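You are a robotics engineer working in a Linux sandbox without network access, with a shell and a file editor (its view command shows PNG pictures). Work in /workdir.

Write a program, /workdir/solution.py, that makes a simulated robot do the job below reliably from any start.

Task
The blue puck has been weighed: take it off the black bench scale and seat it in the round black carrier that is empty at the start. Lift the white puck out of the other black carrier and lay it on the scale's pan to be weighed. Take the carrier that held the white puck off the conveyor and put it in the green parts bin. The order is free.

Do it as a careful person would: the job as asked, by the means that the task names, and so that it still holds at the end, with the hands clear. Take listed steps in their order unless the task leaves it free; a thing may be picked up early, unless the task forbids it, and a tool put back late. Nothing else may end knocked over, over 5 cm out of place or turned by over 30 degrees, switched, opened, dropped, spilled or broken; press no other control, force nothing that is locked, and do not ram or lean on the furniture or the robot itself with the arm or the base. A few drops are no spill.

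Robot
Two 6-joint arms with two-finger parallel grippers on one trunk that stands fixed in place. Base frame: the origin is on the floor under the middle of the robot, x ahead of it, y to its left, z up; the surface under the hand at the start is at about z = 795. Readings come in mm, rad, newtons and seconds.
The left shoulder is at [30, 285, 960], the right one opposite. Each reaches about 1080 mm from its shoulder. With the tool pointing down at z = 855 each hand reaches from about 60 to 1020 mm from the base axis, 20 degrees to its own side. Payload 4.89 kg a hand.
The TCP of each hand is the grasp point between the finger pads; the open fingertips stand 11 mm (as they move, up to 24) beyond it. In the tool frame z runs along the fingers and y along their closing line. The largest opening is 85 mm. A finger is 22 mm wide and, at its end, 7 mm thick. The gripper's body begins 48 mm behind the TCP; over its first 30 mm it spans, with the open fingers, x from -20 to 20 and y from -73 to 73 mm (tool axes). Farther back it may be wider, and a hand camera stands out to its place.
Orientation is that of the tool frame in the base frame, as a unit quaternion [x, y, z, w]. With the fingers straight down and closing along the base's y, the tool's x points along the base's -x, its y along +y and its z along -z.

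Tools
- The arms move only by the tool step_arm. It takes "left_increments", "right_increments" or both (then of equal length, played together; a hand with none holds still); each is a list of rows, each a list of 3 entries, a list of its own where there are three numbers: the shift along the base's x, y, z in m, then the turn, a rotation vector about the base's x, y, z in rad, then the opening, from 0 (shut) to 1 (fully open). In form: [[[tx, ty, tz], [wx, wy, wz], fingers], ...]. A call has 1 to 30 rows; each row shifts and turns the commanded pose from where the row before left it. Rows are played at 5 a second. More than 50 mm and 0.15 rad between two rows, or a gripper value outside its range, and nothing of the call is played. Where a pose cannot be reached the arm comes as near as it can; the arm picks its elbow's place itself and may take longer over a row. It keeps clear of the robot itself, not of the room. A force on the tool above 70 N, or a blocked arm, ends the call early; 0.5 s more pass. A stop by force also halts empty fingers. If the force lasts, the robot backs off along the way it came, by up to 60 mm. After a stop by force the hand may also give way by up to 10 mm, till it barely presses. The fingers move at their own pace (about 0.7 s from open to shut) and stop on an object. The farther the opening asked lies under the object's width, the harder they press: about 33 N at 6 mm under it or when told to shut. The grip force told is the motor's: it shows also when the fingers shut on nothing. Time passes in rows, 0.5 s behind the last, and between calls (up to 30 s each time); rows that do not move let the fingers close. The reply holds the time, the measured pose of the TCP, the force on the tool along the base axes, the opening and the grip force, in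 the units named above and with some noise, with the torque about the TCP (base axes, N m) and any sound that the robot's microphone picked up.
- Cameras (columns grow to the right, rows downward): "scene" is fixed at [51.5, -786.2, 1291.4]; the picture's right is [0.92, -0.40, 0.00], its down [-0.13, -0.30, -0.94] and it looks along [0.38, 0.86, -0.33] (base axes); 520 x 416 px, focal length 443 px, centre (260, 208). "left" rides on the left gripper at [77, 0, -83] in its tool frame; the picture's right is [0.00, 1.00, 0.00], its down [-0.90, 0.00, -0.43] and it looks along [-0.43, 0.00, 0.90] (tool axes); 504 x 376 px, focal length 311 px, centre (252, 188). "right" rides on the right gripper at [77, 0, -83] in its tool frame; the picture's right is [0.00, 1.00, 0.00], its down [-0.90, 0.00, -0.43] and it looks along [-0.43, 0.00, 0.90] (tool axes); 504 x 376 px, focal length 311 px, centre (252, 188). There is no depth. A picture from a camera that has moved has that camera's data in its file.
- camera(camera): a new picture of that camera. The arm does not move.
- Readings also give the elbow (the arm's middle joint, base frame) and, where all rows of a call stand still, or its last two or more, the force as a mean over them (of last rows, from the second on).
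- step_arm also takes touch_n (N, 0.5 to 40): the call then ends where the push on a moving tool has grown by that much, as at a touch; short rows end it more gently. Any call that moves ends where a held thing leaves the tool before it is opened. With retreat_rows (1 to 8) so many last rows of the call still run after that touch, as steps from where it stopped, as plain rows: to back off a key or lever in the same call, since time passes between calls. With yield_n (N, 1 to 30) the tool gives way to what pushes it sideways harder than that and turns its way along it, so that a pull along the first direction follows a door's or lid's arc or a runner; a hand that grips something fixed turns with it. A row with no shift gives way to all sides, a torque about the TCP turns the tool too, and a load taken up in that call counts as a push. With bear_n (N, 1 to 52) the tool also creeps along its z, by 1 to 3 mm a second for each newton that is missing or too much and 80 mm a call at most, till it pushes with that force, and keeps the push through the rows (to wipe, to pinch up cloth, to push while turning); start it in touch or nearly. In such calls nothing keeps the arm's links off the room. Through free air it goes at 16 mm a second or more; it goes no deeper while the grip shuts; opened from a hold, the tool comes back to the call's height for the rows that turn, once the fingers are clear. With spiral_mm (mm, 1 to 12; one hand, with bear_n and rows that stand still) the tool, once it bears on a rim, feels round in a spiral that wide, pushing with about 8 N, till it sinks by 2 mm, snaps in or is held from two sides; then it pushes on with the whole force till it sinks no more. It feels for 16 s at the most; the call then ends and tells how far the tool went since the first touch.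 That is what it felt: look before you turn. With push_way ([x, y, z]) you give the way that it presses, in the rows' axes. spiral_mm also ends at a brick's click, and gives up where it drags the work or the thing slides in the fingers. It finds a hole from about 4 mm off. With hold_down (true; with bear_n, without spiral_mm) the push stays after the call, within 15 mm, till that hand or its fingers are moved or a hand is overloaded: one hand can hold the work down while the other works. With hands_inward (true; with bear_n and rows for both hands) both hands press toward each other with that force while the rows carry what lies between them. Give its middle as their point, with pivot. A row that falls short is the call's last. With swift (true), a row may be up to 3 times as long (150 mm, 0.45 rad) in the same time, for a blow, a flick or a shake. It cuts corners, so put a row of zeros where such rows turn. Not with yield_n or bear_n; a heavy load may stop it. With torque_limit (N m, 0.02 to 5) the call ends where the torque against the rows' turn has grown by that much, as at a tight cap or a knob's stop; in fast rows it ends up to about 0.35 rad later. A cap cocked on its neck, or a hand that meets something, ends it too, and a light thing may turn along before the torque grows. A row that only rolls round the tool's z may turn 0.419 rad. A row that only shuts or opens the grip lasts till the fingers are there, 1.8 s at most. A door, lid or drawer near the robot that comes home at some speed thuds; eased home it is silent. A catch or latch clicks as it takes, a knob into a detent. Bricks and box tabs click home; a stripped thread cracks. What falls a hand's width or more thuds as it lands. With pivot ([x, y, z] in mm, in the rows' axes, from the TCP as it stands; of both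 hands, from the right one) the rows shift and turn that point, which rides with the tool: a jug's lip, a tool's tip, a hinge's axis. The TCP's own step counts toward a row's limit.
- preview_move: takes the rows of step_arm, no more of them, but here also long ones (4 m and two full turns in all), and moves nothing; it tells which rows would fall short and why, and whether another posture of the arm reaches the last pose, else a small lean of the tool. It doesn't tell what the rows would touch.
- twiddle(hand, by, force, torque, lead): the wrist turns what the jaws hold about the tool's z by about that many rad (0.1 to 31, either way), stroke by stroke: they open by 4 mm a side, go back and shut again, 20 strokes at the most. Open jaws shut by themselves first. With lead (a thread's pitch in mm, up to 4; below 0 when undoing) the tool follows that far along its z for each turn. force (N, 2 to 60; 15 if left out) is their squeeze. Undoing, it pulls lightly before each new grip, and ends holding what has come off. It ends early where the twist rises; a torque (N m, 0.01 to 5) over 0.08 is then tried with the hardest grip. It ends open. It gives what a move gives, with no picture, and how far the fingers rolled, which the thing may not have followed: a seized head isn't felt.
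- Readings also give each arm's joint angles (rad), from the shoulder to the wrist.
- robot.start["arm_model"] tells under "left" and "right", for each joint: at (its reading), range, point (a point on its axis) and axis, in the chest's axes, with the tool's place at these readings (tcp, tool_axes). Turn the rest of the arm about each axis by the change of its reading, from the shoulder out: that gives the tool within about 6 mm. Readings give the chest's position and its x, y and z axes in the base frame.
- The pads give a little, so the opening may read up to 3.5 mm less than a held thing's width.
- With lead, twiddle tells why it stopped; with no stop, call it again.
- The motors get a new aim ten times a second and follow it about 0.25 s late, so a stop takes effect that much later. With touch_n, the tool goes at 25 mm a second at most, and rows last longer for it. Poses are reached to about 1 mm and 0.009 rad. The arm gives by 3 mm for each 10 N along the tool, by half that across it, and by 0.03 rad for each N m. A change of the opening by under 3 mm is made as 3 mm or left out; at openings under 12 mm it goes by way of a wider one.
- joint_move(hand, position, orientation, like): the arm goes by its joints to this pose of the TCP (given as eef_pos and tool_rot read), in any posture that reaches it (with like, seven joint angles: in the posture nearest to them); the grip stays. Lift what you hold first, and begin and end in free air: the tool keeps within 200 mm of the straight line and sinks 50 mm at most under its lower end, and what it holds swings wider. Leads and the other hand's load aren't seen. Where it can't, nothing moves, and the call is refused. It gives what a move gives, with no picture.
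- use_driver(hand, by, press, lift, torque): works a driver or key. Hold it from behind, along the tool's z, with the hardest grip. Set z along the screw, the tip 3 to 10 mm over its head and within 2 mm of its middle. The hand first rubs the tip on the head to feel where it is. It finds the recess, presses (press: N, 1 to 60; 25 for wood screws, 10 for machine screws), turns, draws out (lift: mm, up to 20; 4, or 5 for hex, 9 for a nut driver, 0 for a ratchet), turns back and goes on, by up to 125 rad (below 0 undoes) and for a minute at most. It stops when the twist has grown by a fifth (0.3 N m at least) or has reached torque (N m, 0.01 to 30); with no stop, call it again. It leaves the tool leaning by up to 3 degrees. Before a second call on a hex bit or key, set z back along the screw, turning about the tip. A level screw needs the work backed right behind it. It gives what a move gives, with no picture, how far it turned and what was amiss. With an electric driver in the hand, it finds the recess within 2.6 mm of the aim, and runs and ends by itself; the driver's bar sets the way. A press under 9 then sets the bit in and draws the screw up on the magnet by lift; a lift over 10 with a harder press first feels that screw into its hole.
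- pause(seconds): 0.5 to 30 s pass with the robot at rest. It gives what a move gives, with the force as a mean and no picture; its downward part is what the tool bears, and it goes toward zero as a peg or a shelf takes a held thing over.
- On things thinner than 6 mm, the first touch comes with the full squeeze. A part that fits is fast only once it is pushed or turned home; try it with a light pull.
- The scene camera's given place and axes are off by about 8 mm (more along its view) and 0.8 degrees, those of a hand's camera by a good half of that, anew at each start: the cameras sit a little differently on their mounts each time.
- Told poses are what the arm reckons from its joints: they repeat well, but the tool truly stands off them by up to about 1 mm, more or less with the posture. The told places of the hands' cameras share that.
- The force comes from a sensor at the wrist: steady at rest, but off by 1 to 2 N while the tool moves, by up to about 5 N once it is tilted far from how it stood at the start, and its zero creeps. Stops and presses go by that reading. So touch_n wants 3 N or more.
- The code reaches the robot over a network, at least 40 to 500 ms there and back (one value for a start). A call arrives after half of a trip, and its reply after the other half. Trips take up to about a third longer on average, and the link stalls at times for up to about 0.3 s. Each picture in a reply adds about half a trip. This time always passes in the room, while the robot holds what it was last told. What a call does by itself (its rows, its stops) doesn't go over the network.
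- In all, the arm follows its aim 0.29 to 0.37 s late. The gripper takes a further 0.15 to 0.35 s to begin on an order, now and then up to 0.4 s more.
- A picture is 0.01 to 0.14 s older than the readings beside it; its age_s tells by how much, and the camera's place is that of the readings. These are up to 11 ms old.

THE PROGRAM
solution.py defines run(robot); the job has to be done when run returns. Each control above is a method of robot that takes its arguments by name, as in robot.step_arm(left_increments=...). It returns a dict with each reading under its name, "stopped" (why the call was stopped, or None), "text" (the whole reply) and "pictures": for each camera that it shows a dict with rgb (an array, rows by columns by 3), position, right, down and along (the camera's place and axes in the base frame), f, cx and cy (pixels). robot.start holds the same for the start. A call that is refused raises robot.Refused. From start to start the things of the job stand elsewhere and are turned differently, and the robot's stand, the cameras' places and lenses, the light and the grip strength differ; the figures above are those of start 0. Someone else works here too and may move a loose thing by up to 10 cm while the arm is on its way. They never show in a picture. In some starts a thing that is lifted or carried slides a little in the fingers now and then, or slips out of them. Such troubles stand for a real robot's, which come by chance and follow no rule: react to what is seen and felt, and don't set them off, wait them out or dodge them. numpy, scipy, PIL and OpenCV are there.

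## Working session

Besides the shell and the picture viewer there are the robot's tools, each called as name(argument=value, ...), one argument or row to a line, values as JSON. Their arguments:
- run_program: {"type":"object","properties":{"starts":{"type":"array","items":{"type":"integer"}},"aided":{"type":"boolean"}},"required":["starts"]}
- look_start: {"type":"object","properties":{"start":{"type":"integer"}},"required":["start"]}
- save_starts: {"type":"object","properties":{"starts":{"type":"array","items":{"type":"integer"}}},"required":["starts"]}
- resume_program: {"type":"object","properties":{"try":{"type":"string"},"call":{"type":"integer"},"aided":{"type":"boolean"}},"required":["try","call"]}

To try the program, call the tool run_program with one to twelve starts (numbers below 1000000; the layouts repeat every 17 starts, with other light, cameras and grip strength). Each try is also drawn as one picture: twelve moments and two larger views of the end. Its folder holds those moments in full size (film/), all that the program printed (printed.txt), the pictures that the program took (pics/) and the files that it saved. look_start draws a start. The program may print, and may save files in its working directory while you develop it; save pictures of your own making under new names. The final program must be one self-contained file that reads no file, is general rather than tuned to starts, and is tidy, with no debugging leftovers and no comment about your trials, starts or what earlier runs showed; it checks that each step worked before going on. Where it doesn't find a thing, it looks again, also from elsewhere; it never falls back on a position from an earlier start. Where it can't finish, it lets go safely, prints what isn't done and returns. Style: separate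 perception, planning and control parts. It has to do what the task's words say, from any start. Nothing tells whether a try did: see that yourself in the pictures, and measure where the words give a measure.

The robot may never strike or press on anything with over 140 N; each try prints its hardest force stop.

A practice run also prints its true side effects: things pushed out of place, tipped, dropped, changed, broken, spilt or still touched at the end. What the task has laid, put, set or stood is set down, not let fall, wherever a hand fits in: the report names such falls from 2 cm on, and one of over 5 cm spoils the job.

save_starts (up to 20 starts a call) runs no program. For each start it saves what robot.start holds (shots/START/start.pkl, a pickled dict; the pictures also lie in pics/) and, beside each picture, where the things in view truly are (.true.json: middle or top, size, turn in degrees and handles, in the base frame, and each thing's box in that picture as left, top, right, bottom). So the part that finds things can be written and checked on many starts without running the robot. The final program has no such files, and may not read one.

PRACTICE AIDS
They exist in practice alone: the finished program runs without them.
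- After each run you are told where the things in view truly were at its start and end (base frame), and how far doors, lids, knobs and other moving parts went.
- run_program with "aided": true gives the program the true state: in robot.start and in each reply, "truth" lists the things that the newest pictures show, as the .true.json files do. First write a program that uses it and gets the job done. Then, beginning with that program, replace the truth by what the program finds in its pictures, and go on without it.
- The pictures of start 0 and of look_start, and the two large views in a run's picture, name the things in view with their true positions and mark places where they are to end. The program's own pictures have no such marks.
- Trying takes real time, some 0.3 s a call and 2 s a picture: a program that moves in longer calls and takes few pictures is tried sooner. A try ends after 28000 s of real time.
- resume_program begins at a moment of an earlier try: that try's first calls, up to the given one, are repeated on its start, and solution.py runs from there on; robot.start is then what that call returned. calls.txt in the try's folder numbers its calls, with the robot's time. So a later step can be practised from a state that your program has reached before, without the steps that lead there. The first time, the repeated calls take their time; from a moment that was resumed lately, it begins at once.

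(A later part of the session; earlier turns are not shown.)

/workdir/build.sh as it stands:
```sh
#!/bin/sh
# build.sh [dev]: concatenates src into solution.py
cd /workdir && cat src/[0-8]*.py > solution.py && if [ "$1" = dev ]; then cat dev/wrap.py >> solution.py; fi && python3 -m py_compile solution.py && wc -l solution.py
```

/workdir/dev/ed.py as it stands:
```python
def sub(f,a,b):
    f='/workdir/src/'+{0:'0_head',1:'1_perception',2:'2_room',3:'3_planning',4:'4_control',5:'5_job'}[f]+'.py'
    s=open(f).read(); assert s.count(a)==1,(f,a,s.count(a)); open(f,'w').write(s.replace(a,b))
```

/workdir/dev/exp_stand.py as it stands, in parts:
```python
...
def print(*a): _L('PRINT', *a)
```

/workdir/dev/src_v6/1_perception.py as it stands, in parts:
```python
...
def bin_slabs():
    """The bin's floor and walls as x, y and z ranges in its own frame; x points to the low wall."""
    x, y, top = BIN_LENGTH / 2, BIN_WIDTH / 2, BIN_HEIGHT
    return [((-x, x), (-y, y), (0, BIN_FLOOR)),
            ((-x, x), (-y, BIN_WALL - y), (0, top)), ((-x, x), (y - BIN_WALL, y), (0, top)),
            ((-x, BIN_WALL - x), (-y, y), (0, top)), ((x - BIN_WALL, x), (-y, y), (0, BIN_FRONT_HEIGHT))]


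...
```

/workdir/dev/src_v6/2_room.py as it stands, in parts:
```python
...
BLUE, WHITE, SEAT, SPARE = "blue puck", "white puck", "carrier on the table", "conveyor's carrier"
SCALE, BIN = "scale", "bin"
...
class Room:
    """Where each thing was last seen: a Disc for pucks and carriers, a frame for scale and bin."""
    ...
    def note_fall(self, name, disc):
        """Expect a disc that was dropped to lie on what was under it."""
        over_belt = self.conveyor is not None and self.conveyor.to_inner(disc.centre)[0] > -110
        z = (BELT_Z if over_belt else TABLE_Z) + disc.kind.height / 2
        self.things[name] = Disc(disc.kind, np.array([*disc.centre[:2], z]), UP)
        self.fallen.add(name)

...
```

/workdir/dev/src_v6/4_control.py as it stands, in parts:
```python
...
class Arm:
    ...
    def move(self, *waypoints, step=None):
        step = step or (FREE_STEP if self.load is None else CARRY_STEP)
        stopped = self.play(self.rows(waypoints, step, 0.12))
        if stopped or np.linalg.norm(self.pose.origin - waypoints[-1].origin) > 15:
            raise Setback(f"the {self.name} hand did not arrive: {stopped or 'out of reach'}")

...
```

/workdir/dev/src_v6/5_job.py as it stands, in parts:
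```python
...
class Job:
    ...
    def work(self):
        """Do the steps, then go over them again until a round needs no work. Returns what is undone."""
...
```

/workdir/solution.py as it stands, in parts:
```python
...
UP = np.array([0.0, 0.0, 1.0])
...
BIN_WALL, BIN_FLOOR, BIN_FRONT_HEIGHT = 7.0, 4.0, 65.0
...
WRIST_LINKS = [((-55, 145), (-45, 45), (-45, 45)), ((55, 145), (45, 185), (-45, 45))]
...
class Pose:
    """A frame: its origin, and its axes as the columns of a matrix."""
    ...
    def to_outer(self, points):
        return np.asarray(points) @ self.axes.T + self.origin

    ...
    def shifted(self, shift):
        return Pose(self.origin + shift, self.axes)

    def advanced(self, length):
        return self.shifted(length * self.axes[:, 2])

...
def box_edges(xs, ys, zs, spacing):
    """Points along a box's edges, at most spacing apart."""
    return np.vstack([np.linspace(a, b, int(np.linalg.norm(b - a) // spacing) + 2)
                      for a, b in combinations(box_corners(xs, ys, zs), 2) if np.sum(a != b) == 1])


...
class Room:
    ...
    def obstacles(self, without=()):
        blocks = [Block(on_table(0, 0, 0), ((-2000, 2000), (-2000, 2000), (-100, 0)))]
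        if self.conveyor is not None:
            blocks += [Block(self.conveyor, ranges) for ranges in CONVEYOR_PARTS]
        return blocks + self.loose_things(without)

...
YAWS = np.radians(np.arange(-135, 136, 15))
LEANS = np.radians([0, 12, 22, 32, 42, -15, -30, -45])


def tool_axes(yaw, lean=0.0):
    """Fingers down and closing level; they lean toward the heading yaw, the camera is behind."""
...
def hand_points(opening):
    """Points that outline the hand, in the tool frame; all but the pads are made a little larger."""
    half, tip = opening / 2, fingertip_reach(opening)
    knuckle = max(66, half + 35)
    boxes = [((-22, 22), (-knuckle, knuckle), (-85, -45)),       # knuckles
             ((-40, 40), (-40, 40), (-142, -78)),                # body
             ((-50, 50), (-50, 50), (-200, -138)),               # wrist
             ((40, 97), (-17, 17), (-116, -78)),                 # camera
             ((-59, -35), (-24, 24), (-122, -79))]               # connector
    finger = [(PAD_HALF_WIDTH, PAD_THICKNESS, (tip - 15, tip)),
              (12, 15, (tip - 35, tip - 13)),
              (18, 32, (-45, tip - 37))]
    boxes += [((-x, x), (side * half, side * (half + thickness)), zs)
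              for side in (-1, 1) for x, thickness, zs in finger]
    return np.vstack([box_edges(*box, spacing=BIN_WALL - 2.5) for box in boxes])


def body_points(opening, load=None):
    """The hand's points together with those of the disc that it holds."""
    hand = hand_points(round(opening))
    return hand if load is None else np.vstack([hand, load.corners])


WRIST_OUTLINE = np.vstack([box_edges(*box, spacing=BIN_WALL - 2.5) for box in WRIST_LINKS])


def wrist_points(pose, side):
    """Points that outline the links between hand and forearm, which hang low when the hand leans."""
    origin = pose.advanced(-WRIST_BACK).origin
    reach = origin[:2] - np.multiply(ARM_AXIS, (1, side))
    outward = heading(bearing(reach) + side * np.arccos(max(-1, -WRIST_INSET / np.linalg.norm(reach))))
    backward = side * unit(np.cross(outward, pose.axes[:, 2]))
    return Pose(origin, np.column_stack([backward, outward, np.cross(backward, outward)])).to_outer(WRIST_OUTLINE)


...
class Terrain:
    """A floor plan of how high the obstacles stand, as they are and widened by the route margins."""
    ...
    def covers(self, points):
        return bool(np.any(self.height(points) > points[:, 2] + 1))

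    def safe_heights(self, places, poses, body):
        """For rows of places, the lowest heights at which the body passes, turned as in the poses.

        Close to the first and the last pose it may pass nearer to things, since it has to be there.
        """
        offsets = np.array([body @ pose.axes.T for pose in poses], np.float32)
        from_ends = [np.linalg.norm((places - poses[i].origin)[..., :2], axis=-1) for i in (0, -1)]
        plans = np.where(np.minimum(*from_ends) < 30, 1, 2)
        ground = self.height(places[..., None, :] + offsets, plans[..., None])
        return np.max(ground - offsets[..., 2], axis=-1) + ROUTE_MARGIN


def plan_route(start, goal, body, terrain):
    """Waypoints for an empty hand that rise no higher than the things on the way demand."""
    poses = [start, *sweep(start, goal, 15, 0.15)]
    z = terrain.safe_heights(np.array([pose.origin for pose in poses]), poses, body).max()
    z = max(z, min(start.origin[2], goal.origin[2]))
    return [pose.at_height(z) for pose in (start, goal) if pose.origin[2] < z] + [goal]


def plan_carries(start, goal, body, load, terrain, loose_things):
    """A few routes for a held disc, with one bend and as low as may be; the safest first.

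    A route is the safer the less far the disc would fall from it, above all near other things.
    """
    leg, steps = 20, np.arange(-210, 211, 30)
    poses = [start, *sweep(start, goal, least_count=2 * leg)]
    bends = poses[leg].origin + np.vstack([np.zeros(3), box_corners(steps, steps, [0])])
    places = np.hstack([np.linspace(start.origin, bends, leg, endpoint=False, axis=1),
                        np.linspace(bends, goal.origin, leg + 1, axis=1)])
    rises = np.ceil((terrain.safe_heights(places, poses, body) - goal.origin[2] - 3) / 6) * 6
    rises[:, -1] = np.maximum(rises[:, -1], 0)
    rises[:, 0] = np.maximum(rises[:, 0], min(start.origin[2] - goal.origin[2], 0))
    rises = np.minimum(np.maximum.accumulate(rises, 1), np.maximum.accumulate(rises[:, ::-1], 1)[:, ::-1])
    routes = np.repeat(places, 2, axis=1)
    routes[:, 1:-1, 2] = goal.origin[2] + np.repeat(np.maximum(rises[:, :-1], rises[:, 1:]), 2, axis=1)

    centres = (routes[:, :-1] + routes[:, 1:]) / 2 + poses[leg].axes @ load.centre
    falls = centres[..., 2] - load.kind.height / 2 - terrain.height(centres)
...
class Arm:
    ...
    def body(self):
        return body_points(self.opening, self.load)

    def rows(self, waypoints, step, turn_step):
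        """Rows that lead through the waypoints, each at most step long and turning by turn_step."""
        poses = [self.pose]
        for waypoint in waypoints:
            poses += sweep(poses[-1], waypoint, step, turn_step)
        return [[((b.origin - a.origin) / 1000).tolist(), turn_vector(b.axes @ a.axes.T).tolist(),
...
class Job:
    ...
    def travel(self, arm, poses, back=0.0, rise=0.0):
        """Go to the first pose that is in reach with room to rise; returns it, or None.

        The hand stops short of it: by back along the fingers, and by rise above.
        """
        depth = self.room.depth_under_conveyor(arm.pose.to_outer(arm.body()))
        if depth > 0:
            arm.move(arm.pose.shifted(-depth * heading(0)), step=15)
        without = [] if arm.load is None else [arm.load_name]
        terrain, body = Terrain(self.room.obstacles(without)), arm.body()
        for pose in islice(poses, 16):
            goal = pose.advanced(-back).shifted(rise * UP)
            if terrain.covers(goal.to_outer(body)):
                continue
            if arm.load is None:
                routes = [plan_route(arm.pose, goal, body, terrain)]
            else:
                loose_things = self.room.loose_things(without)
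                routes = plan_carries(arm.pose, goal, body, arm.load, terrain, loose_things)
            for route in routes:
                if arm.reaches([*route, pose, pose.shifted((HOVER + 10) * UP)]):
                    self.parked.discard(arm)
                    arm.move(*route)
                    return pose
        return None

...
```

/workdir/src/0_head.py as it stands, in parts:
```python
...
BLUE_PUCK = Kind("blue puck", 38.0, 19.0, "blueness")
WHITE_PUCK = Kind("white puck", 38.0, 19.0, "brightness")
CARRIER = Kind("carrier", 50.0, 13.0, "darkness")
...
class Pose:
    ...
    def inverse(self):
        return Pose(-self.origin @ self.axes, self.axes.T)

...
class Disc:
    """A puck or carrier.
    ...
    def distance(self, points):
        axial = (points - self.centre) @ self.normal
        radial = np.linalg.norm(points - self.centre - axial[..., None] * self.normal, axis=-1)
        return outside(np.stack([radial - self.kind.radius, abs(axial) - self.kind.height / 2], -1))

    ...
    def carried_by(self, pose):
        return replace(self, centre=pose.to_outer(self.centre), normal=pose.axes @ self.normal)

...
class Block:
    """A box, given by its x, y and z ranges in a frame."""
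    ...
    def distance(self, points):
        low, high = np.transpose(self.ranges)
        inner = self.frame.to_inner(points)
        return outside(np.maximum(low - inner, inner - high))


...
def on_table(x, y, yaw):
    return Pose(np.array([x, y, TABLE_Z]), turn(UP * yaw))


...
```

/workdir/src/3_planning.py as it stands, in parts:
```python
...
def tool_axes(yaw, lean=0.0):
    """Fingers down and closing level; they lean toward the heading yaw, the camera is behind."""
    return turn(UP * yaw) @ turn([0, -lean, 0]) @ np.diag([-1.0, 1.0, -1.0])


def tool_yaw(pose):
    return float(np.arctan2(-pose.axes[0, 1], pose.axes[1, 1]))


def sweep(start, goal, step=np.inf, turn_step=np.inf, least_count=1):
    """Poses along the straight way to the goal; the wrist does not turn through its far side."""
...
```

```bash
cd /workdir/dev; python3 - <<'EOF'
from ed import sub
sub(3, '''    return Pose(origin, np.column_stack([backward, outward, np.cross(backward, outward)])).to_outer(WRIST_OUTLINE)
''', '''    axes = np.column_stack([backward, outward, np.cross(backward, outward)])
    return Pose(origin, axes).to_outer(WRIST_OUTLINE)
''')
sub(3, '''WRIST_OUTLINE = np.vstack([box_edges(*box, spacing=BIN_WALL - 2.5) for box in WRIST_LINKS])


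def wrist_points''', '''def wrist_points''')
sub(3, '''LEANS = np.radians([0, 12, 22, 32, 42, -15, -30, -45])
''', '''LEANS = np.radians([0, 12, 22, 32, 42, -15, -30, -45])
OUTLINE_SPACING = BIN_WALL - 2.5
WRIST_OUTLINE = np.vstack([box_edges(*link, OUTLINE_SPACING) for link in WRIST_LINKS])
''')
sub(3, "box_edges(*box, spacing=BIN_WALL - 2.5) for box in boxes", "box_edges(*box, OUTLINE_SPACING) for box in boxes")
sub(3, '''    def safe_heights(self, places, poses, body):
        """For rows of places, the lowest heights at which the body passes, turned as in the poses.

        Close to the first and the last pose it may pass nearer to things, since it has to be there.
        """
        offsets = np.array([body @ pose.axes.T for pose in poses], np.float32)
''', '''    def safe_heights(self, places, poses, outline):
        """For rows of places, the lowest heights at which an arm passes, outlined as at the poses.

        Close to the first and the last pose it may pass nearer to things, since it has to be there.
        """
        offsets = np.array([outline(pose) - pose.origin for pose in poses], np.float32)
''')
sub(3, "def plan_route(start, goal, body, terrain):", "def plan_route(start, goal, outline, terrain):")
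sub(3, "for pose in poses]), poses, body).max()", "for pose in poses]), poses, outline).max()")
sub(3, "def plan_carries(start, goal, body, load, terrain, loose_things):", "def plan_carries(start, goal, outline, load, terrain, loose_things):")
sub(3, "terrain.safe_heights(places, poses, body) - goal", "terrain.safe_heights(places, poses, outline) - goal")
sub(4, '''        return body_points(self.opening, self.load)

''', '''        return body_points(self.opening, self.load)

    def outline(self, pose):
        """Points of the hand, its load and the wrist in the base frame, were the tool at this pose."""
        return np.vstack([pose.to_outer(self.body()), wrist_points(pose, self.side)])

''')
sub(5, '''        terrain, body = Terrain(self.room.obstacles(without)), arm.body()
        for pose in islice(poses, 16):
            goal = pose.advanced(-back).shifted(rise * UP)
            if terrain.covers(goal.to_outer(body)):
                continue
            if arm.load is None:
                routes = [plan_route(arm.pose, goal, body, terrain)]
            else:
                loose_things = self.room.loose_things(without)
                routes = plan_carries(arm.pose, goal, body, arm.load, terrain, loose_things)
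''', '''        terrain = Terrain(self.room.obstacles(without))
        for pose in islice((pose for pose in poses if not terrain.covers(wrist_points(pose, arm.side))), 16):
            goal = pose.advanced(-back).shifted(rise * UP)
            if terrain.covers(arm.outline(goal)):
                continue
            if arm.load is None:
                routes = [plan_route(arm.pose, goal, arm.outline, terrain)]
            else:
                loose_things = self.room.loose_things(without)
                routes = plan_carries(arm.pose, goal, arm.outline, arm.load, terrain, loose_things)
''')
EOF
cd ..; ./build.sh dev; cat dev/exp_stand.py >> solution.py; cat dev/res.sh
```

```text
1666 solution.py
#!/bin/sh
# res.sh Wx Wy < body : dev build whose run resumes with a known conveyor anchor; body uses job, room
cd /workdir; ./build.sh dev >/dev/null
printf '\n\ndef run(robot):\n  try:\n    job = Job(_Proxy(robot).resumed()); room = job.room; room.conveyor = on_table(%s, %s, 0)\n' $1 $2 >> solution.py
sed 's/^/    /' >> solution.py
printf '  except Exception: print(_tb.format_exc()[-900:])\n' >> solution.py
python3 -m py_compile solution.py
```

run_program(
  starts=[5,1],
  aided=true,
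)

```text
start 5: the program ran to its end; ended at 176 s after 127 calls; force stops 0; side effects: none; picture: runs/036_start5/film.png
truly, at the start (base frame, mm): puck middle [588.0, -85.0, 822.0], turned -90.0 degrees; carrier top [688.0, -290.0, 803.0], turned 123.0 degrees; puck middle [896.0, 164.0, 963.0], turned -90.0 degrees; bench scale pan top [588.0, -85.0, 813.0], turned -90.0 degrees; puck carrier middle [896.0, 164.0, 952.0], turned -90.0 degrees; good bin top [485.0, 375.0, 799.0], turned -174.0 degrees; parts bin middle [485.0, 375.0, 857.0], turned -174.0 degrees; bench scale tare button middle [484.0, -140.0, 814.0], slid to -0.0 (shut 0.0, open 2.0); bench scale middle [570.0, -85.0, 804.0], turned -90.0 degrees
truly, at the end (base frame, mm): puck middle [688.0, -290.0, 812.0], turned -90.0 degrees; carrier top [688.0, -290.0, 803.0], turned 123.0 degrees; puck middle [589.0, -88.0, 822.0], turned 75.0 degrees; bench scale pan top [588.0, -85.0, 813.0], turned -90.0 degrees; puck carrier middle [896.0, 164.0, 952.0], turned -90.0 degrees; bench scale middle [570.0, -85.0, 804.0], turned -90.0 degrees; bench scale tare button middle [484.0, -140.0, 814.0], slid to -0.0 (shut 0.0, open 2.0); puck carrier middle [688.0, -290.0, 801.0], turned 123.0 degrees; start button middle [789.0, -305.0, 874.0], slid to -0.0 (shut 0.0, open 4.0); stop button middle [789.0, -367.0, 874.0], slid to -0.0 (shut 0.0, open 4.0); reset button middle [789.0, -429.0, 874.0], slid to -0.0 (shut 0.0, open 4.0); jog button middle [789.0, -491.0, 874.0], slid to -0.0 (shut 0.0, open 4.0); read button middle [789.0, -553.0, 874.0], slid to -0.0 (shut 0.0, open 4.0)
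truly, parts that move: bench scale tare button slides from 0 (shut) to 2 (open) mm: -0 at the start, -0 to -0 on the way, -0 at the end; stop button slides from 0 (shut) to 4 (open) mm: -0 at the start, -0 to -0 on the way, -0 at the end; reset button slides from 0 (shut) to 4 (open) mm: -0 at the start, -0 to -0 on the way, -0 at the end; start button slides from 0 (shut) to 4 (open) mm: -0 at the start, -0 to -0 on the way, -0 at the end; jog button slides from 0 (shut) to 4 (open) mm: -0 at the start, -0 to -0 on the way, -0 at the end; read button slides from 0 (shut) to 4 (open) mm: -0 at the start, -0 to -0 on the way, -0 at the end; direction switch turns from -30 (shut) to 30 (open) degrees: -30 at the start, -30 to -30 on the way, -30 at the end; camera hold switch turns from -30 (shut) to 30 (open) degrees: -30 at the start, -30 to -30 on the way, -30 at the end

start 1: the program ran to its end; ended at 222 s after 142 calls; force stops 0; side effects: none; picture: runs/036_start1/film.png
truly, at the start (base frame, mm): puck middle [538.0, -35.0, 822.0], turned -90.0 degrees; carrier top [451.0, -211.0, 803.0], turned -15.0 degrees; puck middle [846.0, 214.0, 963.0], turned -90.0 degrees; bench scale pan top [538.0, -35.0, 813.0], turned -90.0 degrees; puck carrier middle [846.0, 214.0, 952.0], turned -90.0 degrees; good bin top [486.0, 321.0, 799.0], turned -37.0 degrees; parts bin middle [486.0, 321.0, 857.0], turned -37.0 degrees; bench scale tare button middle [434.0, -90.0, 814.0], slid to -0.0 (shut 0.0, open 2.0); puck carrier middle [451.0, -211.0, 801.0], turned -15.0 degrees
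truly, at the end (base frame, mm): puck middle [450.0, -211.0, 812.0], turned -87.0 degrees; carrier top [451.0, -211.0, 803.0], turned -15.0 degrees; puck middle [538.0, -38.0, 822.0], turned 100.0 degrees; bench scale pan top [538.0, -35.0, 813.0], turned -90.0 degrees; puck carrier middle [846.0, 214.0, 952.0], turned -90.0 degrees; bench scale middle [520.0, -35.0, 804.0], turned -90.0 degrees; bench scale tare button middle [434.0, -90.0, 814.0], slid to -0.0 (shut 0.0, open 2.0); puck carrier middle [451.0, -211.0, 801.0], turned -15.0 degrees; start button middle [739.0, -255.0, 874.0], slid to -0.0 (shut 0.0, open 4.0); stop button middle [739.0, -317.0, 874.0], slid to -0.0 (shut 0.0, open 4.0); reset button middle [739.0, -379.0, 874.0], slid to -0.0 (shut 0.0, open 4.0); jog button middle [739.0, -441.0, 874.0], slid to -0.0 (shut 0.0, open 4.0); read button middle [739.0, -503.0, 874.0], slid to -0.0 (shut 0.0, open 4.0); parts bin middle [485.0, 323.0, 857.0], turned -37.0 degrees
truly, parts that move: bench scale tare button slides from 0 (shut) to 2 (open) mm: -0 at the start, -0 to -0 on the way, -0 at the end; stop button slides from 0 (shut) to 4 (open) mm: -0 at the start, -0 to -0 on the way, -0 at the end; reset button slides from 0 (shut) to 4 (open) mm: -0 at the start, -0 to -0 on the way, -0 at the end; start button slides from 0 (shut) to 4 (open) mm: -0 at the start, -0 to -0 on the way, -0 at the end; jog button slides from 0 (shut) to 4 (open) mm: -0 at the start, -0 to -0 on the way, -0 at the end; read button slides from 0 (shut) to 4 (open) mm: -0 at the start, -0 to -0 on the way, -0 at the end; direction switch turns from -30 (shut) to 30 (open) degrees: -30 at the start, -30 to -30 on the way, -30 at the end; camera hold switch turns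 from -30 (shut) to 30 (open) degrees: -30 at the start, -30 to -30 on the way, -30 at the end
```

```bash
cd /workdir; for s in 5 1; do echo == $s; grep -E "STOOD|RESULT|PRINT" runs/036_start$s/log.txt; done; awk '/PIC/{print}' runs/036_start1/log.txt | grep -o "^[0-9]* PIC\|bin\[[^]]*\]" | paste -sd' ' ; sed -n '/^[7-9][0-9] /p;/^1[0-4][0-9] /p' runs/036_start1/log.txt | grep -v preview | cut -c1-150
```

```text
== 5
STOOD [492.7, 64.6, 833.1] tilt 90 sup 0.88
RESULT True
== 1
STOOD [316.4, -162.5, 838.9] tilt 87 sup 0.97
RESULT True
3 PIC bin[486, 321, 857] 8 PIC bin[486, 321, 857] 11 PIC bin[486, 321, 857] 15 PIC 19 PIC 24 PIC bin[486, 321, 857] 27 PIC bin[486, 321, 857] 30 PIC bin[486, 321, 857] 37 PIC bin[486, 321, 857] 45 PIC bin[486, 321, 857] 48 PIC bin[486, 321, 857] 54 PIC 57 PIC bin[486, 321, 857] 69 PIC bin[486, 321, 857] 72 PIC bin[486, 321, 857] 85 PIC bin[485, 323, 857] 88 PIC bin[485, 323, 857] 91 PIC bin[485, 323, 857] 95 PIC 98 PIC bin[485, 323, 857] 101 PIC bin[485, 323, 857] 105 PIC 110 PIC 113 PIC 116 PIC 119 PIC 122 PIC 125 PIC 132 PIC bin[485, 323, 857] 133 PIC bin[485, 323, 857] 139 PIC bin[485, 323, 857] 142 PIC bin[485, 323, 857]
71 t93.8 left 22  [651.4, 186.9, 841.0] yaw -120 tip 45 F [0.0, 0.4, 2.0] o 84.8 
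72 PIC 14 left [651.5, 187.4, 841.6]  | puck[450, -211, 812] carrier[451, -211, 803] puck[666, 213, 804] K[846, 214, 952] bin[486, 321, 857] S[520, -3
73 t95.1 left 1  [650.6, 187.3, 840.5] yaw -120 tip 45 F [0.6, 0.1, 1.9] o 84.8 
74 t98.2 left 12 {'touch_n': 4.0} [662.9, 208.5, 817.6] yaw -120 tip 45 F [-0.4, -0.3, 1.4] o 84.8 
75 t100.3 left 1  [662.6, 209.4, 817.5] yaw -120 tip 45 F [0.3, 0.6, 4.1] o 75.5 
76 t101.5 left 2  [662.3, 209.6, 836.0] yaw -120 tip 45 F [0.0, 0.4, -0.8] o 75.5 
78 t111.0 left 30  [310.4, -94.7, 862.9] yaw 31 tip 25 F [0.2, 0.9, -0.1] o 75.5 
79 t113.3 left 8  [312.0, -178.9, 868.3] yaw 73 tip 45 F [0.4, 0.7, 0.9] o 75.5 
80 t115.4 left 8 {'touch_n': 4.0} [312.1, -177.5, 844.0] yaw 73 tip 45 F [-1.0, 0.0, 2.1] o 75.5 stopped in row 7 (left hand): the force on the tool c
81 t116.7 left 1  [312.1, -177.5, 844.1] yaw 73 tip 45 F [-1.0, 0.3, 1.7] o 85.1 
82 t118.2 left 4  [312.2, -177.6, 878.0] yaw 73 tip 45 F [-0.1, 0.1, 1.5] o 85.1 
84 t122.0 left 13  [651.6, 147.7, 1006.3] yaw 0 tip 0 F [-0.4, 0.4, 0.5] o 85.1 
85 PIC 15 left [651.3, 147.5, 1006.6]  | puck[450, -211, 812] carrier[451, -211, 803] puck[315, -167, 833]90 K[846, 214, 952] bin[485, 323, 857] S[520
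87 t127.5 left 5  [604.4, 147.6, 1189.9] yaw 0 tip 0 F [-0.6, 0.3, 0.3] o 85.1 
88 PIC 16 left [604.2, 147.4, 1190.1]  | puck[450, -211, 812] carrier[451, -211, 803] puck[315, -167, 833]90 K[846, 214, 952] bin[485, 323, 857] S[520
90 t132.7 left 3  [576.7, 44.7, 1171.0] yaw 0 tip 0 F [0.1, -0.2, 0.1] o 85.1 
91 PIC 17 left [576.6, 44.6, 1170.9]  | puck[450, -211, 812] carrier[451, -211, 803] puck[315, -167, 833]90 K[846, 214, 952] S[520, -35, 804] K[451, -
94 t138.4 left 5  [755.3, 155.2, 1214.6] yaw -1 tip 12 F [-0.7, 0.9, 1.2] o 85.1 
95 PIC 18 left [755.6, 155.4, 1214.4]  | puck[450, -211, 812] carrier[451, -211, 803] puck[315, -167, 833]90 K[846, 214, 952] K[451, -211, 801]
97 t145.5 left 7  [577.4, 394.0, 1170.8] yaw 0 tip 0 F [0.2, -0.1, 1.0] o 85.1 
98 PIC 19 left [577.6, 394.1, 1171.0]  | puck[450, -211, 812] carrier[451, -211, 803] puck[315, -167, 833]90 K[846, 214, 952] bin[485, 323, 857] K[451
100 t150.7 left 6  [357.3, 265.2, 1170.1] yaw 0 tip 0 F [0.2, -0.2, 0.3] o 85.1 
101 PIC 20 left [356.5, 265.5, 1170.8]  | puck[450, -211, 812] carrier[451, -211, 803] puck[315, -167, 833]90 K[846, 214, 952] bin[485, 323, 857] K[45
104 t158.1 left 10  [753.6, 415.7, 1215.8] yaw 0 tip 12 F [-0.6, -0.4, 1.7] o 85.1 
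105 PIC 21 left [753.9, 415.7, 1215.8]  | puck[450, -211, 812] carrier[451, -211, 803] puck[315, -167, 833]90 K[846, 214, 952] K[451, -211, 801]
109 t166.3 left 13  [697.9, -124.0, 1190.8] yaw 0 tip 25 F [-0.8, 0.2, 0.8] o 85.1 
110 PIC 22 left [698.4, -124.0, 1191.1]  | puck[450, -211, 812] carrier[451, -211, 803] puck[315, -167, 833]90 K[846, 214, 952] S[520, -35, 804] K[451
112 t174.1 left 11  [236.9, 44.4, 1170.2] yaw 0 tip 0 F [-0.6, 0.6, 0.7] o 85.1 
113 PIC 23 left [236.8, 44.0, 1170.3]  | puck[450, -211, 812] carrier[451, -211, 803] puck[315, -167, 833]90 K[846, 214, 952] K[451, -211, 801]
115 t179.8 left 7  [326.8, -169.3, 1019.0] yaw 0 tip 0 F [-0.1, 0.7, 1.1] o 85.1 
116 PIC 24 left [327.0, -169.8, 1019.0]  | puck[450, -211, 812] carrier[451, -211, 803] puck[315, -167, 833]90 K[846, 214, 952] K[451, -211, 801] S[52
118 t183.8 left 14  [306.0, -204.0, 858.9] yaw 72 tip 44 F [-0.3, 0.1, 1.5] o 85.1 
119 PIC 25 left [306.1, -204.0, 859.1]  | puck[450, -211, 812] carrier[451, -211, 803] puck[315, -167, 833]90 K[846, 214, 952] K[451, -211, 801] S[520
121 t189.3 left 14  [325.0, -165.0, 1021.1] yaw 0 tip 0 F [-0.7, 0.7, 0.7] o 85.1 
122 PIC 26 left [325.0, -165.1, 1021.1]  | puck[450, -211, 812] carrier[451, -211, 803] puck[315, -167, 833]90 K[846, 214, 952] K[451, -211, 801] S[52
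124 t193.2 left 14  [305.6, -204.2, 861.1] yaw 72 tip 44 F [0.0, 1.1, 1.8] o 85.1 
125 PIC 27 left [306.1, -203.9, 861.4]  | puck[450, -211, 812] carrier[451, -211, 803] puck[315, -167, 833]90 K[846, 214, 952] K[451, -211, 801] S[520
126 t196.0 left 1  [305.6, -204.2, 861.1] yaw 72 tip 44 F [-0.2, 1.2, 2.0] o 85.1 
127 t199.1 left 12 {'touch_n': 4.0} [312.5, -181.8, 836.6] yaw 72 tip 44 F [-0.6, 0.9, 1.4] o 85.1 
128 t201.2 left 1  [312.4, -181.8, 836.8] yaw 72 tip 44 F [-0.3, 1.3, 1.4] o 75.5 
129 t202.3 left 2  [312.1, -181.5, 856.3] yaw 72 tip 44 F [0.0, 0.2, 0.2] o 75.5 
131 t211.1 left 22  [540.2, -31.4, 856.9] yaw 72 tip 45 F [-1.3, -0.3, -0.8] o 75.5 
132 PIC 28 right [526.3, -336.2, 1210.8]  | puck[450, -211, 812] carrier[451, -211, 803] puck[539, -36, 839] K[846, 214, 952] S[520, -35, 804] K[451, 
133 PIC 29 left [540.2, -31.6, 857.0] held [-10.6, -0.1, 16.5] tilt 45 sup 1.00 | puck[450, -211, 812] carrier[451, -211, 803] puck[539, -36, 839] K[8
134 t214.2 left 5 {'touch_n': 4.0} [539.8, -33.5, 840.8] yaw 72 tip 45 F [-1.2, 0.8, 0.3] o 75.5 stopped in row 5 (left hand): the force on the tool c
135 t215.5 left 1  [539.8, -33.5, 840.8] yaw 72 tip 45 F [-1.4, 0.4, -0.7] o 84.8 
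136 t217.1 left 4  [540.0, -33.4, 874.5] yaw 72 tip 45 F [-1.4, 0.7, -1.3] o 84.8 
138 t220.7 left 13  [543.8, -42.4, 1022.4] yaw 0 tip 0 F [-0.1, -0.3, 1.0] o 84.8 
139 PIC 30 left [543.4, -42.4, 1023.1]  | puck[450, -211, 812] carrier[451, -211, 803] puck[538, -38, 822] K[846, 214, 952] S[520, -35, 804] K[451, -2
141 t222.2 left 2  [505.8, -41.6, 1091.5] yaw 0 tip 0 F [0.0, -0.3, 0.5] o 84.8 
142 PIC 31 left [505.2, -41.4, 1092.2]  | puck[450, -211, 812] carrier[451, -211, 803] puck[538, -38, 822] K[846, 214, 952] S[520, -35, 804] K[451, -2
```

```bash
cd /workdir; grep -E "spot (bin|scale)" runs/036_start1/log.txt | head -4; cat > dev/t13.py <<'EOF'
import sys; sys.path.insert(0,'/workdir')
exec(''.join(open(f'/workdir/src/{f}').read() for f in ['0_head.py','1_perception.py','2_room.py','3_planning.py','4_control.py','5_job.py']))
import time
room=Room(); room.conveyor=on_table(846,214,0)
room.things[BIN]=on_table(486,321,np.radians(float(sys.argv[1]))); room.things[SCALE]=on_table(520,-35,0)
room.things[SEAT]=Disc(CARRIER,np.array([451,-211,801.5]),UP); room.things[BLUE]=Disc(BLUE_PUCK,np.array([451,-211,812.]),UP)
grasp=Pose(np.array([662.6,209.4,817.5]),tool_axes(np.radians(-120),np.radians(-45)))
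load=Disc(WHITE_PUCK,np.array([666,213,804.]),UP).carried_by(grasp.inverse())
start=grasp.shifted(UP*19); goal=Pose(np.array([312,-178.9,868.3]),tool_axes(np.radians(73),np.radians(45)))
body=body_points(75.5,load); outline=lambda p: np.vstack([p.to_outer(body),wrist_points(p,1)])
terrain=Terrain(room.obstacles()); t=time.time()
routes=plan_carries(start,goal,outline,load,terrain,room.loose_things()); print(time.time()-t)
bins=[Block(room.things[BIN],s) for s in bin_slabs()]
for r in routes[:1]:
    print([np.round(p.origin).tolist() for p in r])
    poses=[start]
    for w in r: poses+=sweep(poses[-1],w,30,0.12)
    for p in poses[:22]:
        print(np.round(p.origin), round(np.degrees(tool_yaw(p))), [round(min(b.distance(pts).min() for b in bins)) for pts in (p.to_outer(body),wrist_points(p,1))])
EOF
python3 dev/t13.py 53
```

```text
   spot scale [520.7, -37.3, 795.0] yaw -0.6 0.5s
   spot bin [492.5, 322.9, 795.0] yaw -128.1 0.3s
   spot bin [487.1, 318.2, 795.0] yaw -127.4 0.2s
   spot scale [522.9, -36.9, 795.0] yaw -0.4 0.9s
2.523319959640503
[[663.0, 209.0, 838.0], [630.0, 193.0, 838.0], [630.0, 193.0, 844.0], [581.0, 168.0, 844.0], [581.0, 168.0, 850.0], [500.0, 127.0, 850.0], [500.0, 127.0, 856.0], [402.0, 78.0, 856.0], [402.0, 78.0, 862.0], [337.0, 45.0, 862.0], [313.0, -168.0, 862.0], [313.0, -168.0, 868.0], [312.0, -179.0, 868.0]]
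[663. 209. 836.] -120 [63, 24]
[663. 209. 838.] -120 [63, 26]
[646. 201. 838.] -115 [57, 46]
[630. 193. 838.] -110 [50, 64]
[630. 193. 844.] -110 [50, 70]
[614. 185. 844.] -106 [44, 84]
[598. 177. 844.] -101 [38, 95]
[581. 168. 844.] -96 [32, 105]
[581. 168. 850.] -96 [32, 111]
[561. 158. 850.] -90 [26, 119]
[541. 148. 850.] -84 [29, 125]
[520. 138. 850.] -78 [25, 128]
[500. 127. 850.] -72 [22, 130]
[500. 127. 856.] -72 [22, 135]
[480. 117. 856.] -66 [27, 137]
[461. 108. 856.] -60 [38, 138]
[441.  98. 856.] -54 [38, 139]
[422.  88. 856.] -49 [37, 140]
[402.  78. 856.] -43 [53, 139]
[402.  78. 862.] -43 [53, 145]
[386.  70. 862.] -38 [70, 144]
[370.  62. 862.] -33 [85, 143]
```

```bash
cd /workdir/dev; python3 - <<'EOF'
from ed import sub
sub(0, "WRIST_LINKS = [((-55, 145), (-45, 45), (-45, 45)), ((55, 145), (45, 185), (-45, 45))]",
 "WRIST_LINKS = [((-60, 155), (-55, 55), (-55, 55)), ((45, 155), (55, 205), (-55, 55))]   # with a margin")
EOF
cd ..; for s in 2 3 5; do echo == $s; tail -8 runs/032_start$s/log.txt | cut -c1-260; tail -2 runs/032_start$s/calls.txt; done; cat runs/033_start5/solution.py | tail -22
```

```text
== 2
158 t230.9 left 1  [726.8, 163.6, 1011.8] yaw 60 tip 0 F [-0.2, -0.5, -0.1] o 24.8 
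159 t234.3 left 13 {'touch_n': 4.0} [726.9, 163.6, 974.1] yaw 60 tip 0 F [-1.2, -0.7, 1.2] o 24.8 
160 t235.4 left 1  [726.9, 163.6, 974.1] yaw 60 tip 0 F [-0.8, -0.2, 1.3] o 24.8 
161 t236.8 left 1  [726.9, 163.6, 974.1] yaw 60 tip 0 F [-0.4, 0.0, 0.4] o 0.0 
MISSED conveyor's carrier the fingers missed the conveyor's carrier
PRINT Setback: the fingers missed the conveyor's carrier.
162 t238.2 left 1  [726.9, 163.6, 974.2] yaw 60 tip 0 F [0.0, -0.1, 0.5] o 13.9 
163 t239.2 left 1  [726.8, 163.9, 994.3] yaw 60 tip 0 F [-0.2, 0.2, -0.3] o 13.9 
162 238.2 s step_arm
163 239.2 s step_arm
== 3
113 PIC 26 right [240.2, -351.6, 1175.6]  | puck[538, -85, 822] carrier[483, -320, 803] puck[695, 78, 804]180 K[796, 164, 801] bin[488, 154, 857] K[483, -320, 801]
   spot conveyor's carrier None 1.1s
115 t153.2 right 8  [408.3, -621.5, 1177.0] yaw 0 tip 0 F [0.3, -0.2, -0.1] o 85.2 
116 PIC 27 right [408.4, -621.3, 1176.9]  | puck[538, -85, 822] carrier[483, -320, 803] puck[695, 78, 804]180 K[796, 164, 801] bin[488, 154, 857]
   spot conveyor's carrier None 1.1s
IMPASSE conveyor's carrier the conveyor's carrier is nowhere to be seen
PRINT Setback: the conveyor's carrier is nowhere to be seen.
117 t155.6 right 1  [408.4, -621.5, 1196.8] yaw 0 tip 0 F [0.1, 0.2, -0.8] o 85.2 
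116 153.3 s camera
117 155.6 s step_arm
== 5
80 t89.3 left 1  [772.4, 225.8, 1011.8] yaw 60 tip 0 F [-0.3, -0.4, -0.2] o 25.7 
81 t92.7 left 13 {'touch_n': 4.0} [772.6, 226.0, 972.4] yaw 60 tip 1 F [-0.1, 0.5, 0.4] o 25.7 
82 t93.7 left 1  [772.7, 226.0, 972.6] yaw 60 tip 0 F [-0.2, 0.3, 0.3] o 25.7 
83 t95.3 left 1  [772.7, 226.0, 972.6] yaw 60 tip 0 F [-0.9, -0.1, -0.3] o 0.0 
MISSED conveyor's carrier the fingers missed the conveyor's carrier
PRINT Setback: the fingers missed the conveyor's carrier.
84 t96.6 left 1  [772.7, 226.0, 972.6] yaw 60 tip 0 F [-0.7, 0.3, 0.0] o 14.0 
85 t97.6 left 1  [772.6, 225.8, 992.6] yaw 60 tip 0 F [-0.7, 0.0, -0.7] o 14.0 
84 96.6 s step_arm
85 97.6 s step_arm
def _spot2(s, v, name):
    t = _tm.process_time(); ok = _spot(s, v, name); _L('   spot', name, _d(s.things[name]) if ok else None, f'{_tm.process_time()-t:.1f}s'); return ok
Room.spot = _spot2
_run = run
def run(robot):
    try: _run(_Proxy(robot))
    except Exception: print(_tb.format_exc()[-900:])


def run(robot):
  try:
    job = Job(_Proxy(robot).resumed()); room = job.room; room.conveyor = on_table(896, 164, 0)
    room.things[SCALE] = on_table(570, -85, 0); room.things[BIN] = on_table(485, 375, np.radians(-174+90)); job.parked.add(job.right)
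    a = job.left; a.set_opening(85)
    a.move(a.pose.shifted(100*UP))
    for tgt, yaw, lean, d in (((790, 40, 860), 0, 60, 300), ((790, 40, 860), 0, 85, 300), ((790, 250, 860), 0.5, 85, 330), ((790, -60, 860), -0.3, 85, 330)):
        p = look_pose(np.array(tgt, float), d, a.mount, tool_axes(yaw, np.radians(lean)))
        p = p.at_height(max(p.origin[2], 960))
        if a.reaches([p]):
            a.move(p); a.look()
        else: print('no', p.origin)
  except Exception: print(_tb.format_exc()[-900:])
```

```bash
cd /workdir; dev/res.sh 896 164 <<'EOF'
room.things[SCALE] = on_table(570, -85, 0); room.things[BIN] = on_table(485, 375, np.radians(-174+270)); job.parked.add(job.right)
room.things[SEAT] = Disc(CARRIER, np.array([688, -290, 801.5]), UP)
room.things[BLUE] = Disc(BLUE_PUCK, np.array([588, -85, 822.]), UP)
room.note_fall(WHITE, Disc(WHITE_PUCK, np.array([780, 80, 990.]), UP))
room.note_fall(SPARE, Disc(CARRIER, np.array([800, 200, 990.]), UP))
job.left.move(job.left.pose.shifted(40*UP))
job.survey = lambda: None
print(job.work())
EOF
```

```text
(no output)
```

resume_program(
  try="032_start5",
  call=85,
  aided=true,
)

```text
start 5: the program ran to its end; ended at 2163 s after 1411 calls; force stops 0; side effects: none; picture: runs/037_start5/film.png
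truly, at the start (base frame, mm): puck middle [588.0, -85.0, 822.0], turned -90.0 degrees; carrier top [688.0, -290.0, 803.0], turned 123.0 degrees; puck middle [896.0, 164.0, 963.0], turned -90.0 degrees; bench scale pan top [588.0, -85.0, 813.0], turned -90.0 degrees; puck carrier middle [896.0, 164.0, 952.0], turned -90.0 degrees; good bin top [485.0, 375.0, 799.0], turned -174.0 degrees; parts bin middle [485.0, 375.0, 857.0], turned -174.0 degrees; bench scale tare button middle [484.0, -140.0, 814.0], slid to -0.0 (shut 0.0, open 2.0); bench scale middle [570.0, -85.0, 804.0], turned -90.0 degrees
truly, at the end (base frame, mm): puck middle [591.0, -235.0, 804.0], turned -96.0 degrees; carrier top [689.0, -292.0, 803.0], turned 123.0 degrees; puck middle [586.0, -85.0, 822.0], turned -95.0 degrees; bench scale pan top [588.0, -85.0, 813.0], turned -90.0 degrees; puck carrier middle [762.0, 229.0, 840.0], turned -87.0 degrees; stop button middle [789.0, -367.0, 874.0], slid to -0.0 (shut 0.0, open 4.0); reset button middle [789.0, -429.0, 874.0], slid to -0.0 (shut 0.0, open 4.0); start button middle [789.0, -305.0, 874.0], slid to -0.0 (shut 0.0, open 4.0); jog button middle [789.0, -491.0, 874.0], slid to -0.0 (shut 0.0, open 4.0); parts bin middle [473.0, 401.0, 857.0], turned 179.0 degrees; read button middle [789.0, -553.0, 874.0], slid to -0.0 (shut 0.0, open 4.0); puck carrier middle [689.0, -292.0, 801.0], turned 123.0 degrees
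truly, parts that move: bench scale tare button slides from 0 (shut) to 2 (open) mm: -0 at the start, -0 to -0 on the way, -0 at the end; stop button slides from 0 (shut) to 4 (open) mm: -0 at the start, -0 to -0 on the way, -0 at the end; reset button slides from 0 (shut) to 4 (open) mm: -0 at the start, -0 to -0 on the way, -0 at the end; start button slides from 0 (shut) to 4 (open) mm: -0 at the start, -0 to -0 on the way, -0 at the end; jog button slides from 0 (shut) to 4 (open) mm: -0 at the start, -0 to -0 on the way, -0 at the end; read button slides from 0 (shut) to 4 (open) mm: -0 at the start, -0 to -0 on the way, -0 at the end; direction switch turns from -30 (shut) to 30 (open) degrees: -30 at the start, -30 to -30 on the way, -30 at the end; camera hold switch turns from -30 (shut) to 30 (open) degrees: -30 at the start, -30 to -30 on the way, -30 at the end
Setback: the blue puck does not go into the carrier.
Setback: the blue puck does not go into the carrier.
Setback: the blue puck does not go into the carrier.
Setback: the blue puck does not go into the carrier.
Setback: the blue puck does not go into the carrier.
Setback: the blue puck does not go into the carrier.
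Setback: the blue puck does not go into the carrier.
Setback: the blue puck does not go into the carrier.
Setback: the fingers missed the conveyor's carrier.
Setback: the fingers missed the conveyor's carrier.
Setback: no hand can get at the conveyor's carrier.
Setback: the blue puck does not go into the carrier.
Setback: the blue puck does not go into the carrier.
Setback: the blue puck does not go into the carrier.
Setback: the blue puck does not go into the carrier.
Setback: the blue puck does not go into the carrier.
Setback: the blue puck does not go into the carrier.
Setback: the blue puck does not go into the carrier.
Setback: the blue puck does not go into the carrier.
Setback: no hand can get at the conveyor's carrier.
Setback: the blue puck does not go into the carrier.
Setback: the blue puck does not go into the carrier.
Setback: the blue puck does not go into the carrier.
Setback: the blue puck does not go into the carrier.
Setback: the blue puck does not go into the carrier.
Setback: the blue puck does not go into the carrier.
Setback: the blue puck does not go into the carrier.
Setback: the blue puck does not go into the carrier.
Setback: the fingertips found nothing to rest on.
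Setback: the conveyor's carrier does not stay where it was seen.
Setback: no hand can get at the conveyor's carrier.
['seating the blue puck in the carrier', "putting the conveyor's carrier in the bin"]
```

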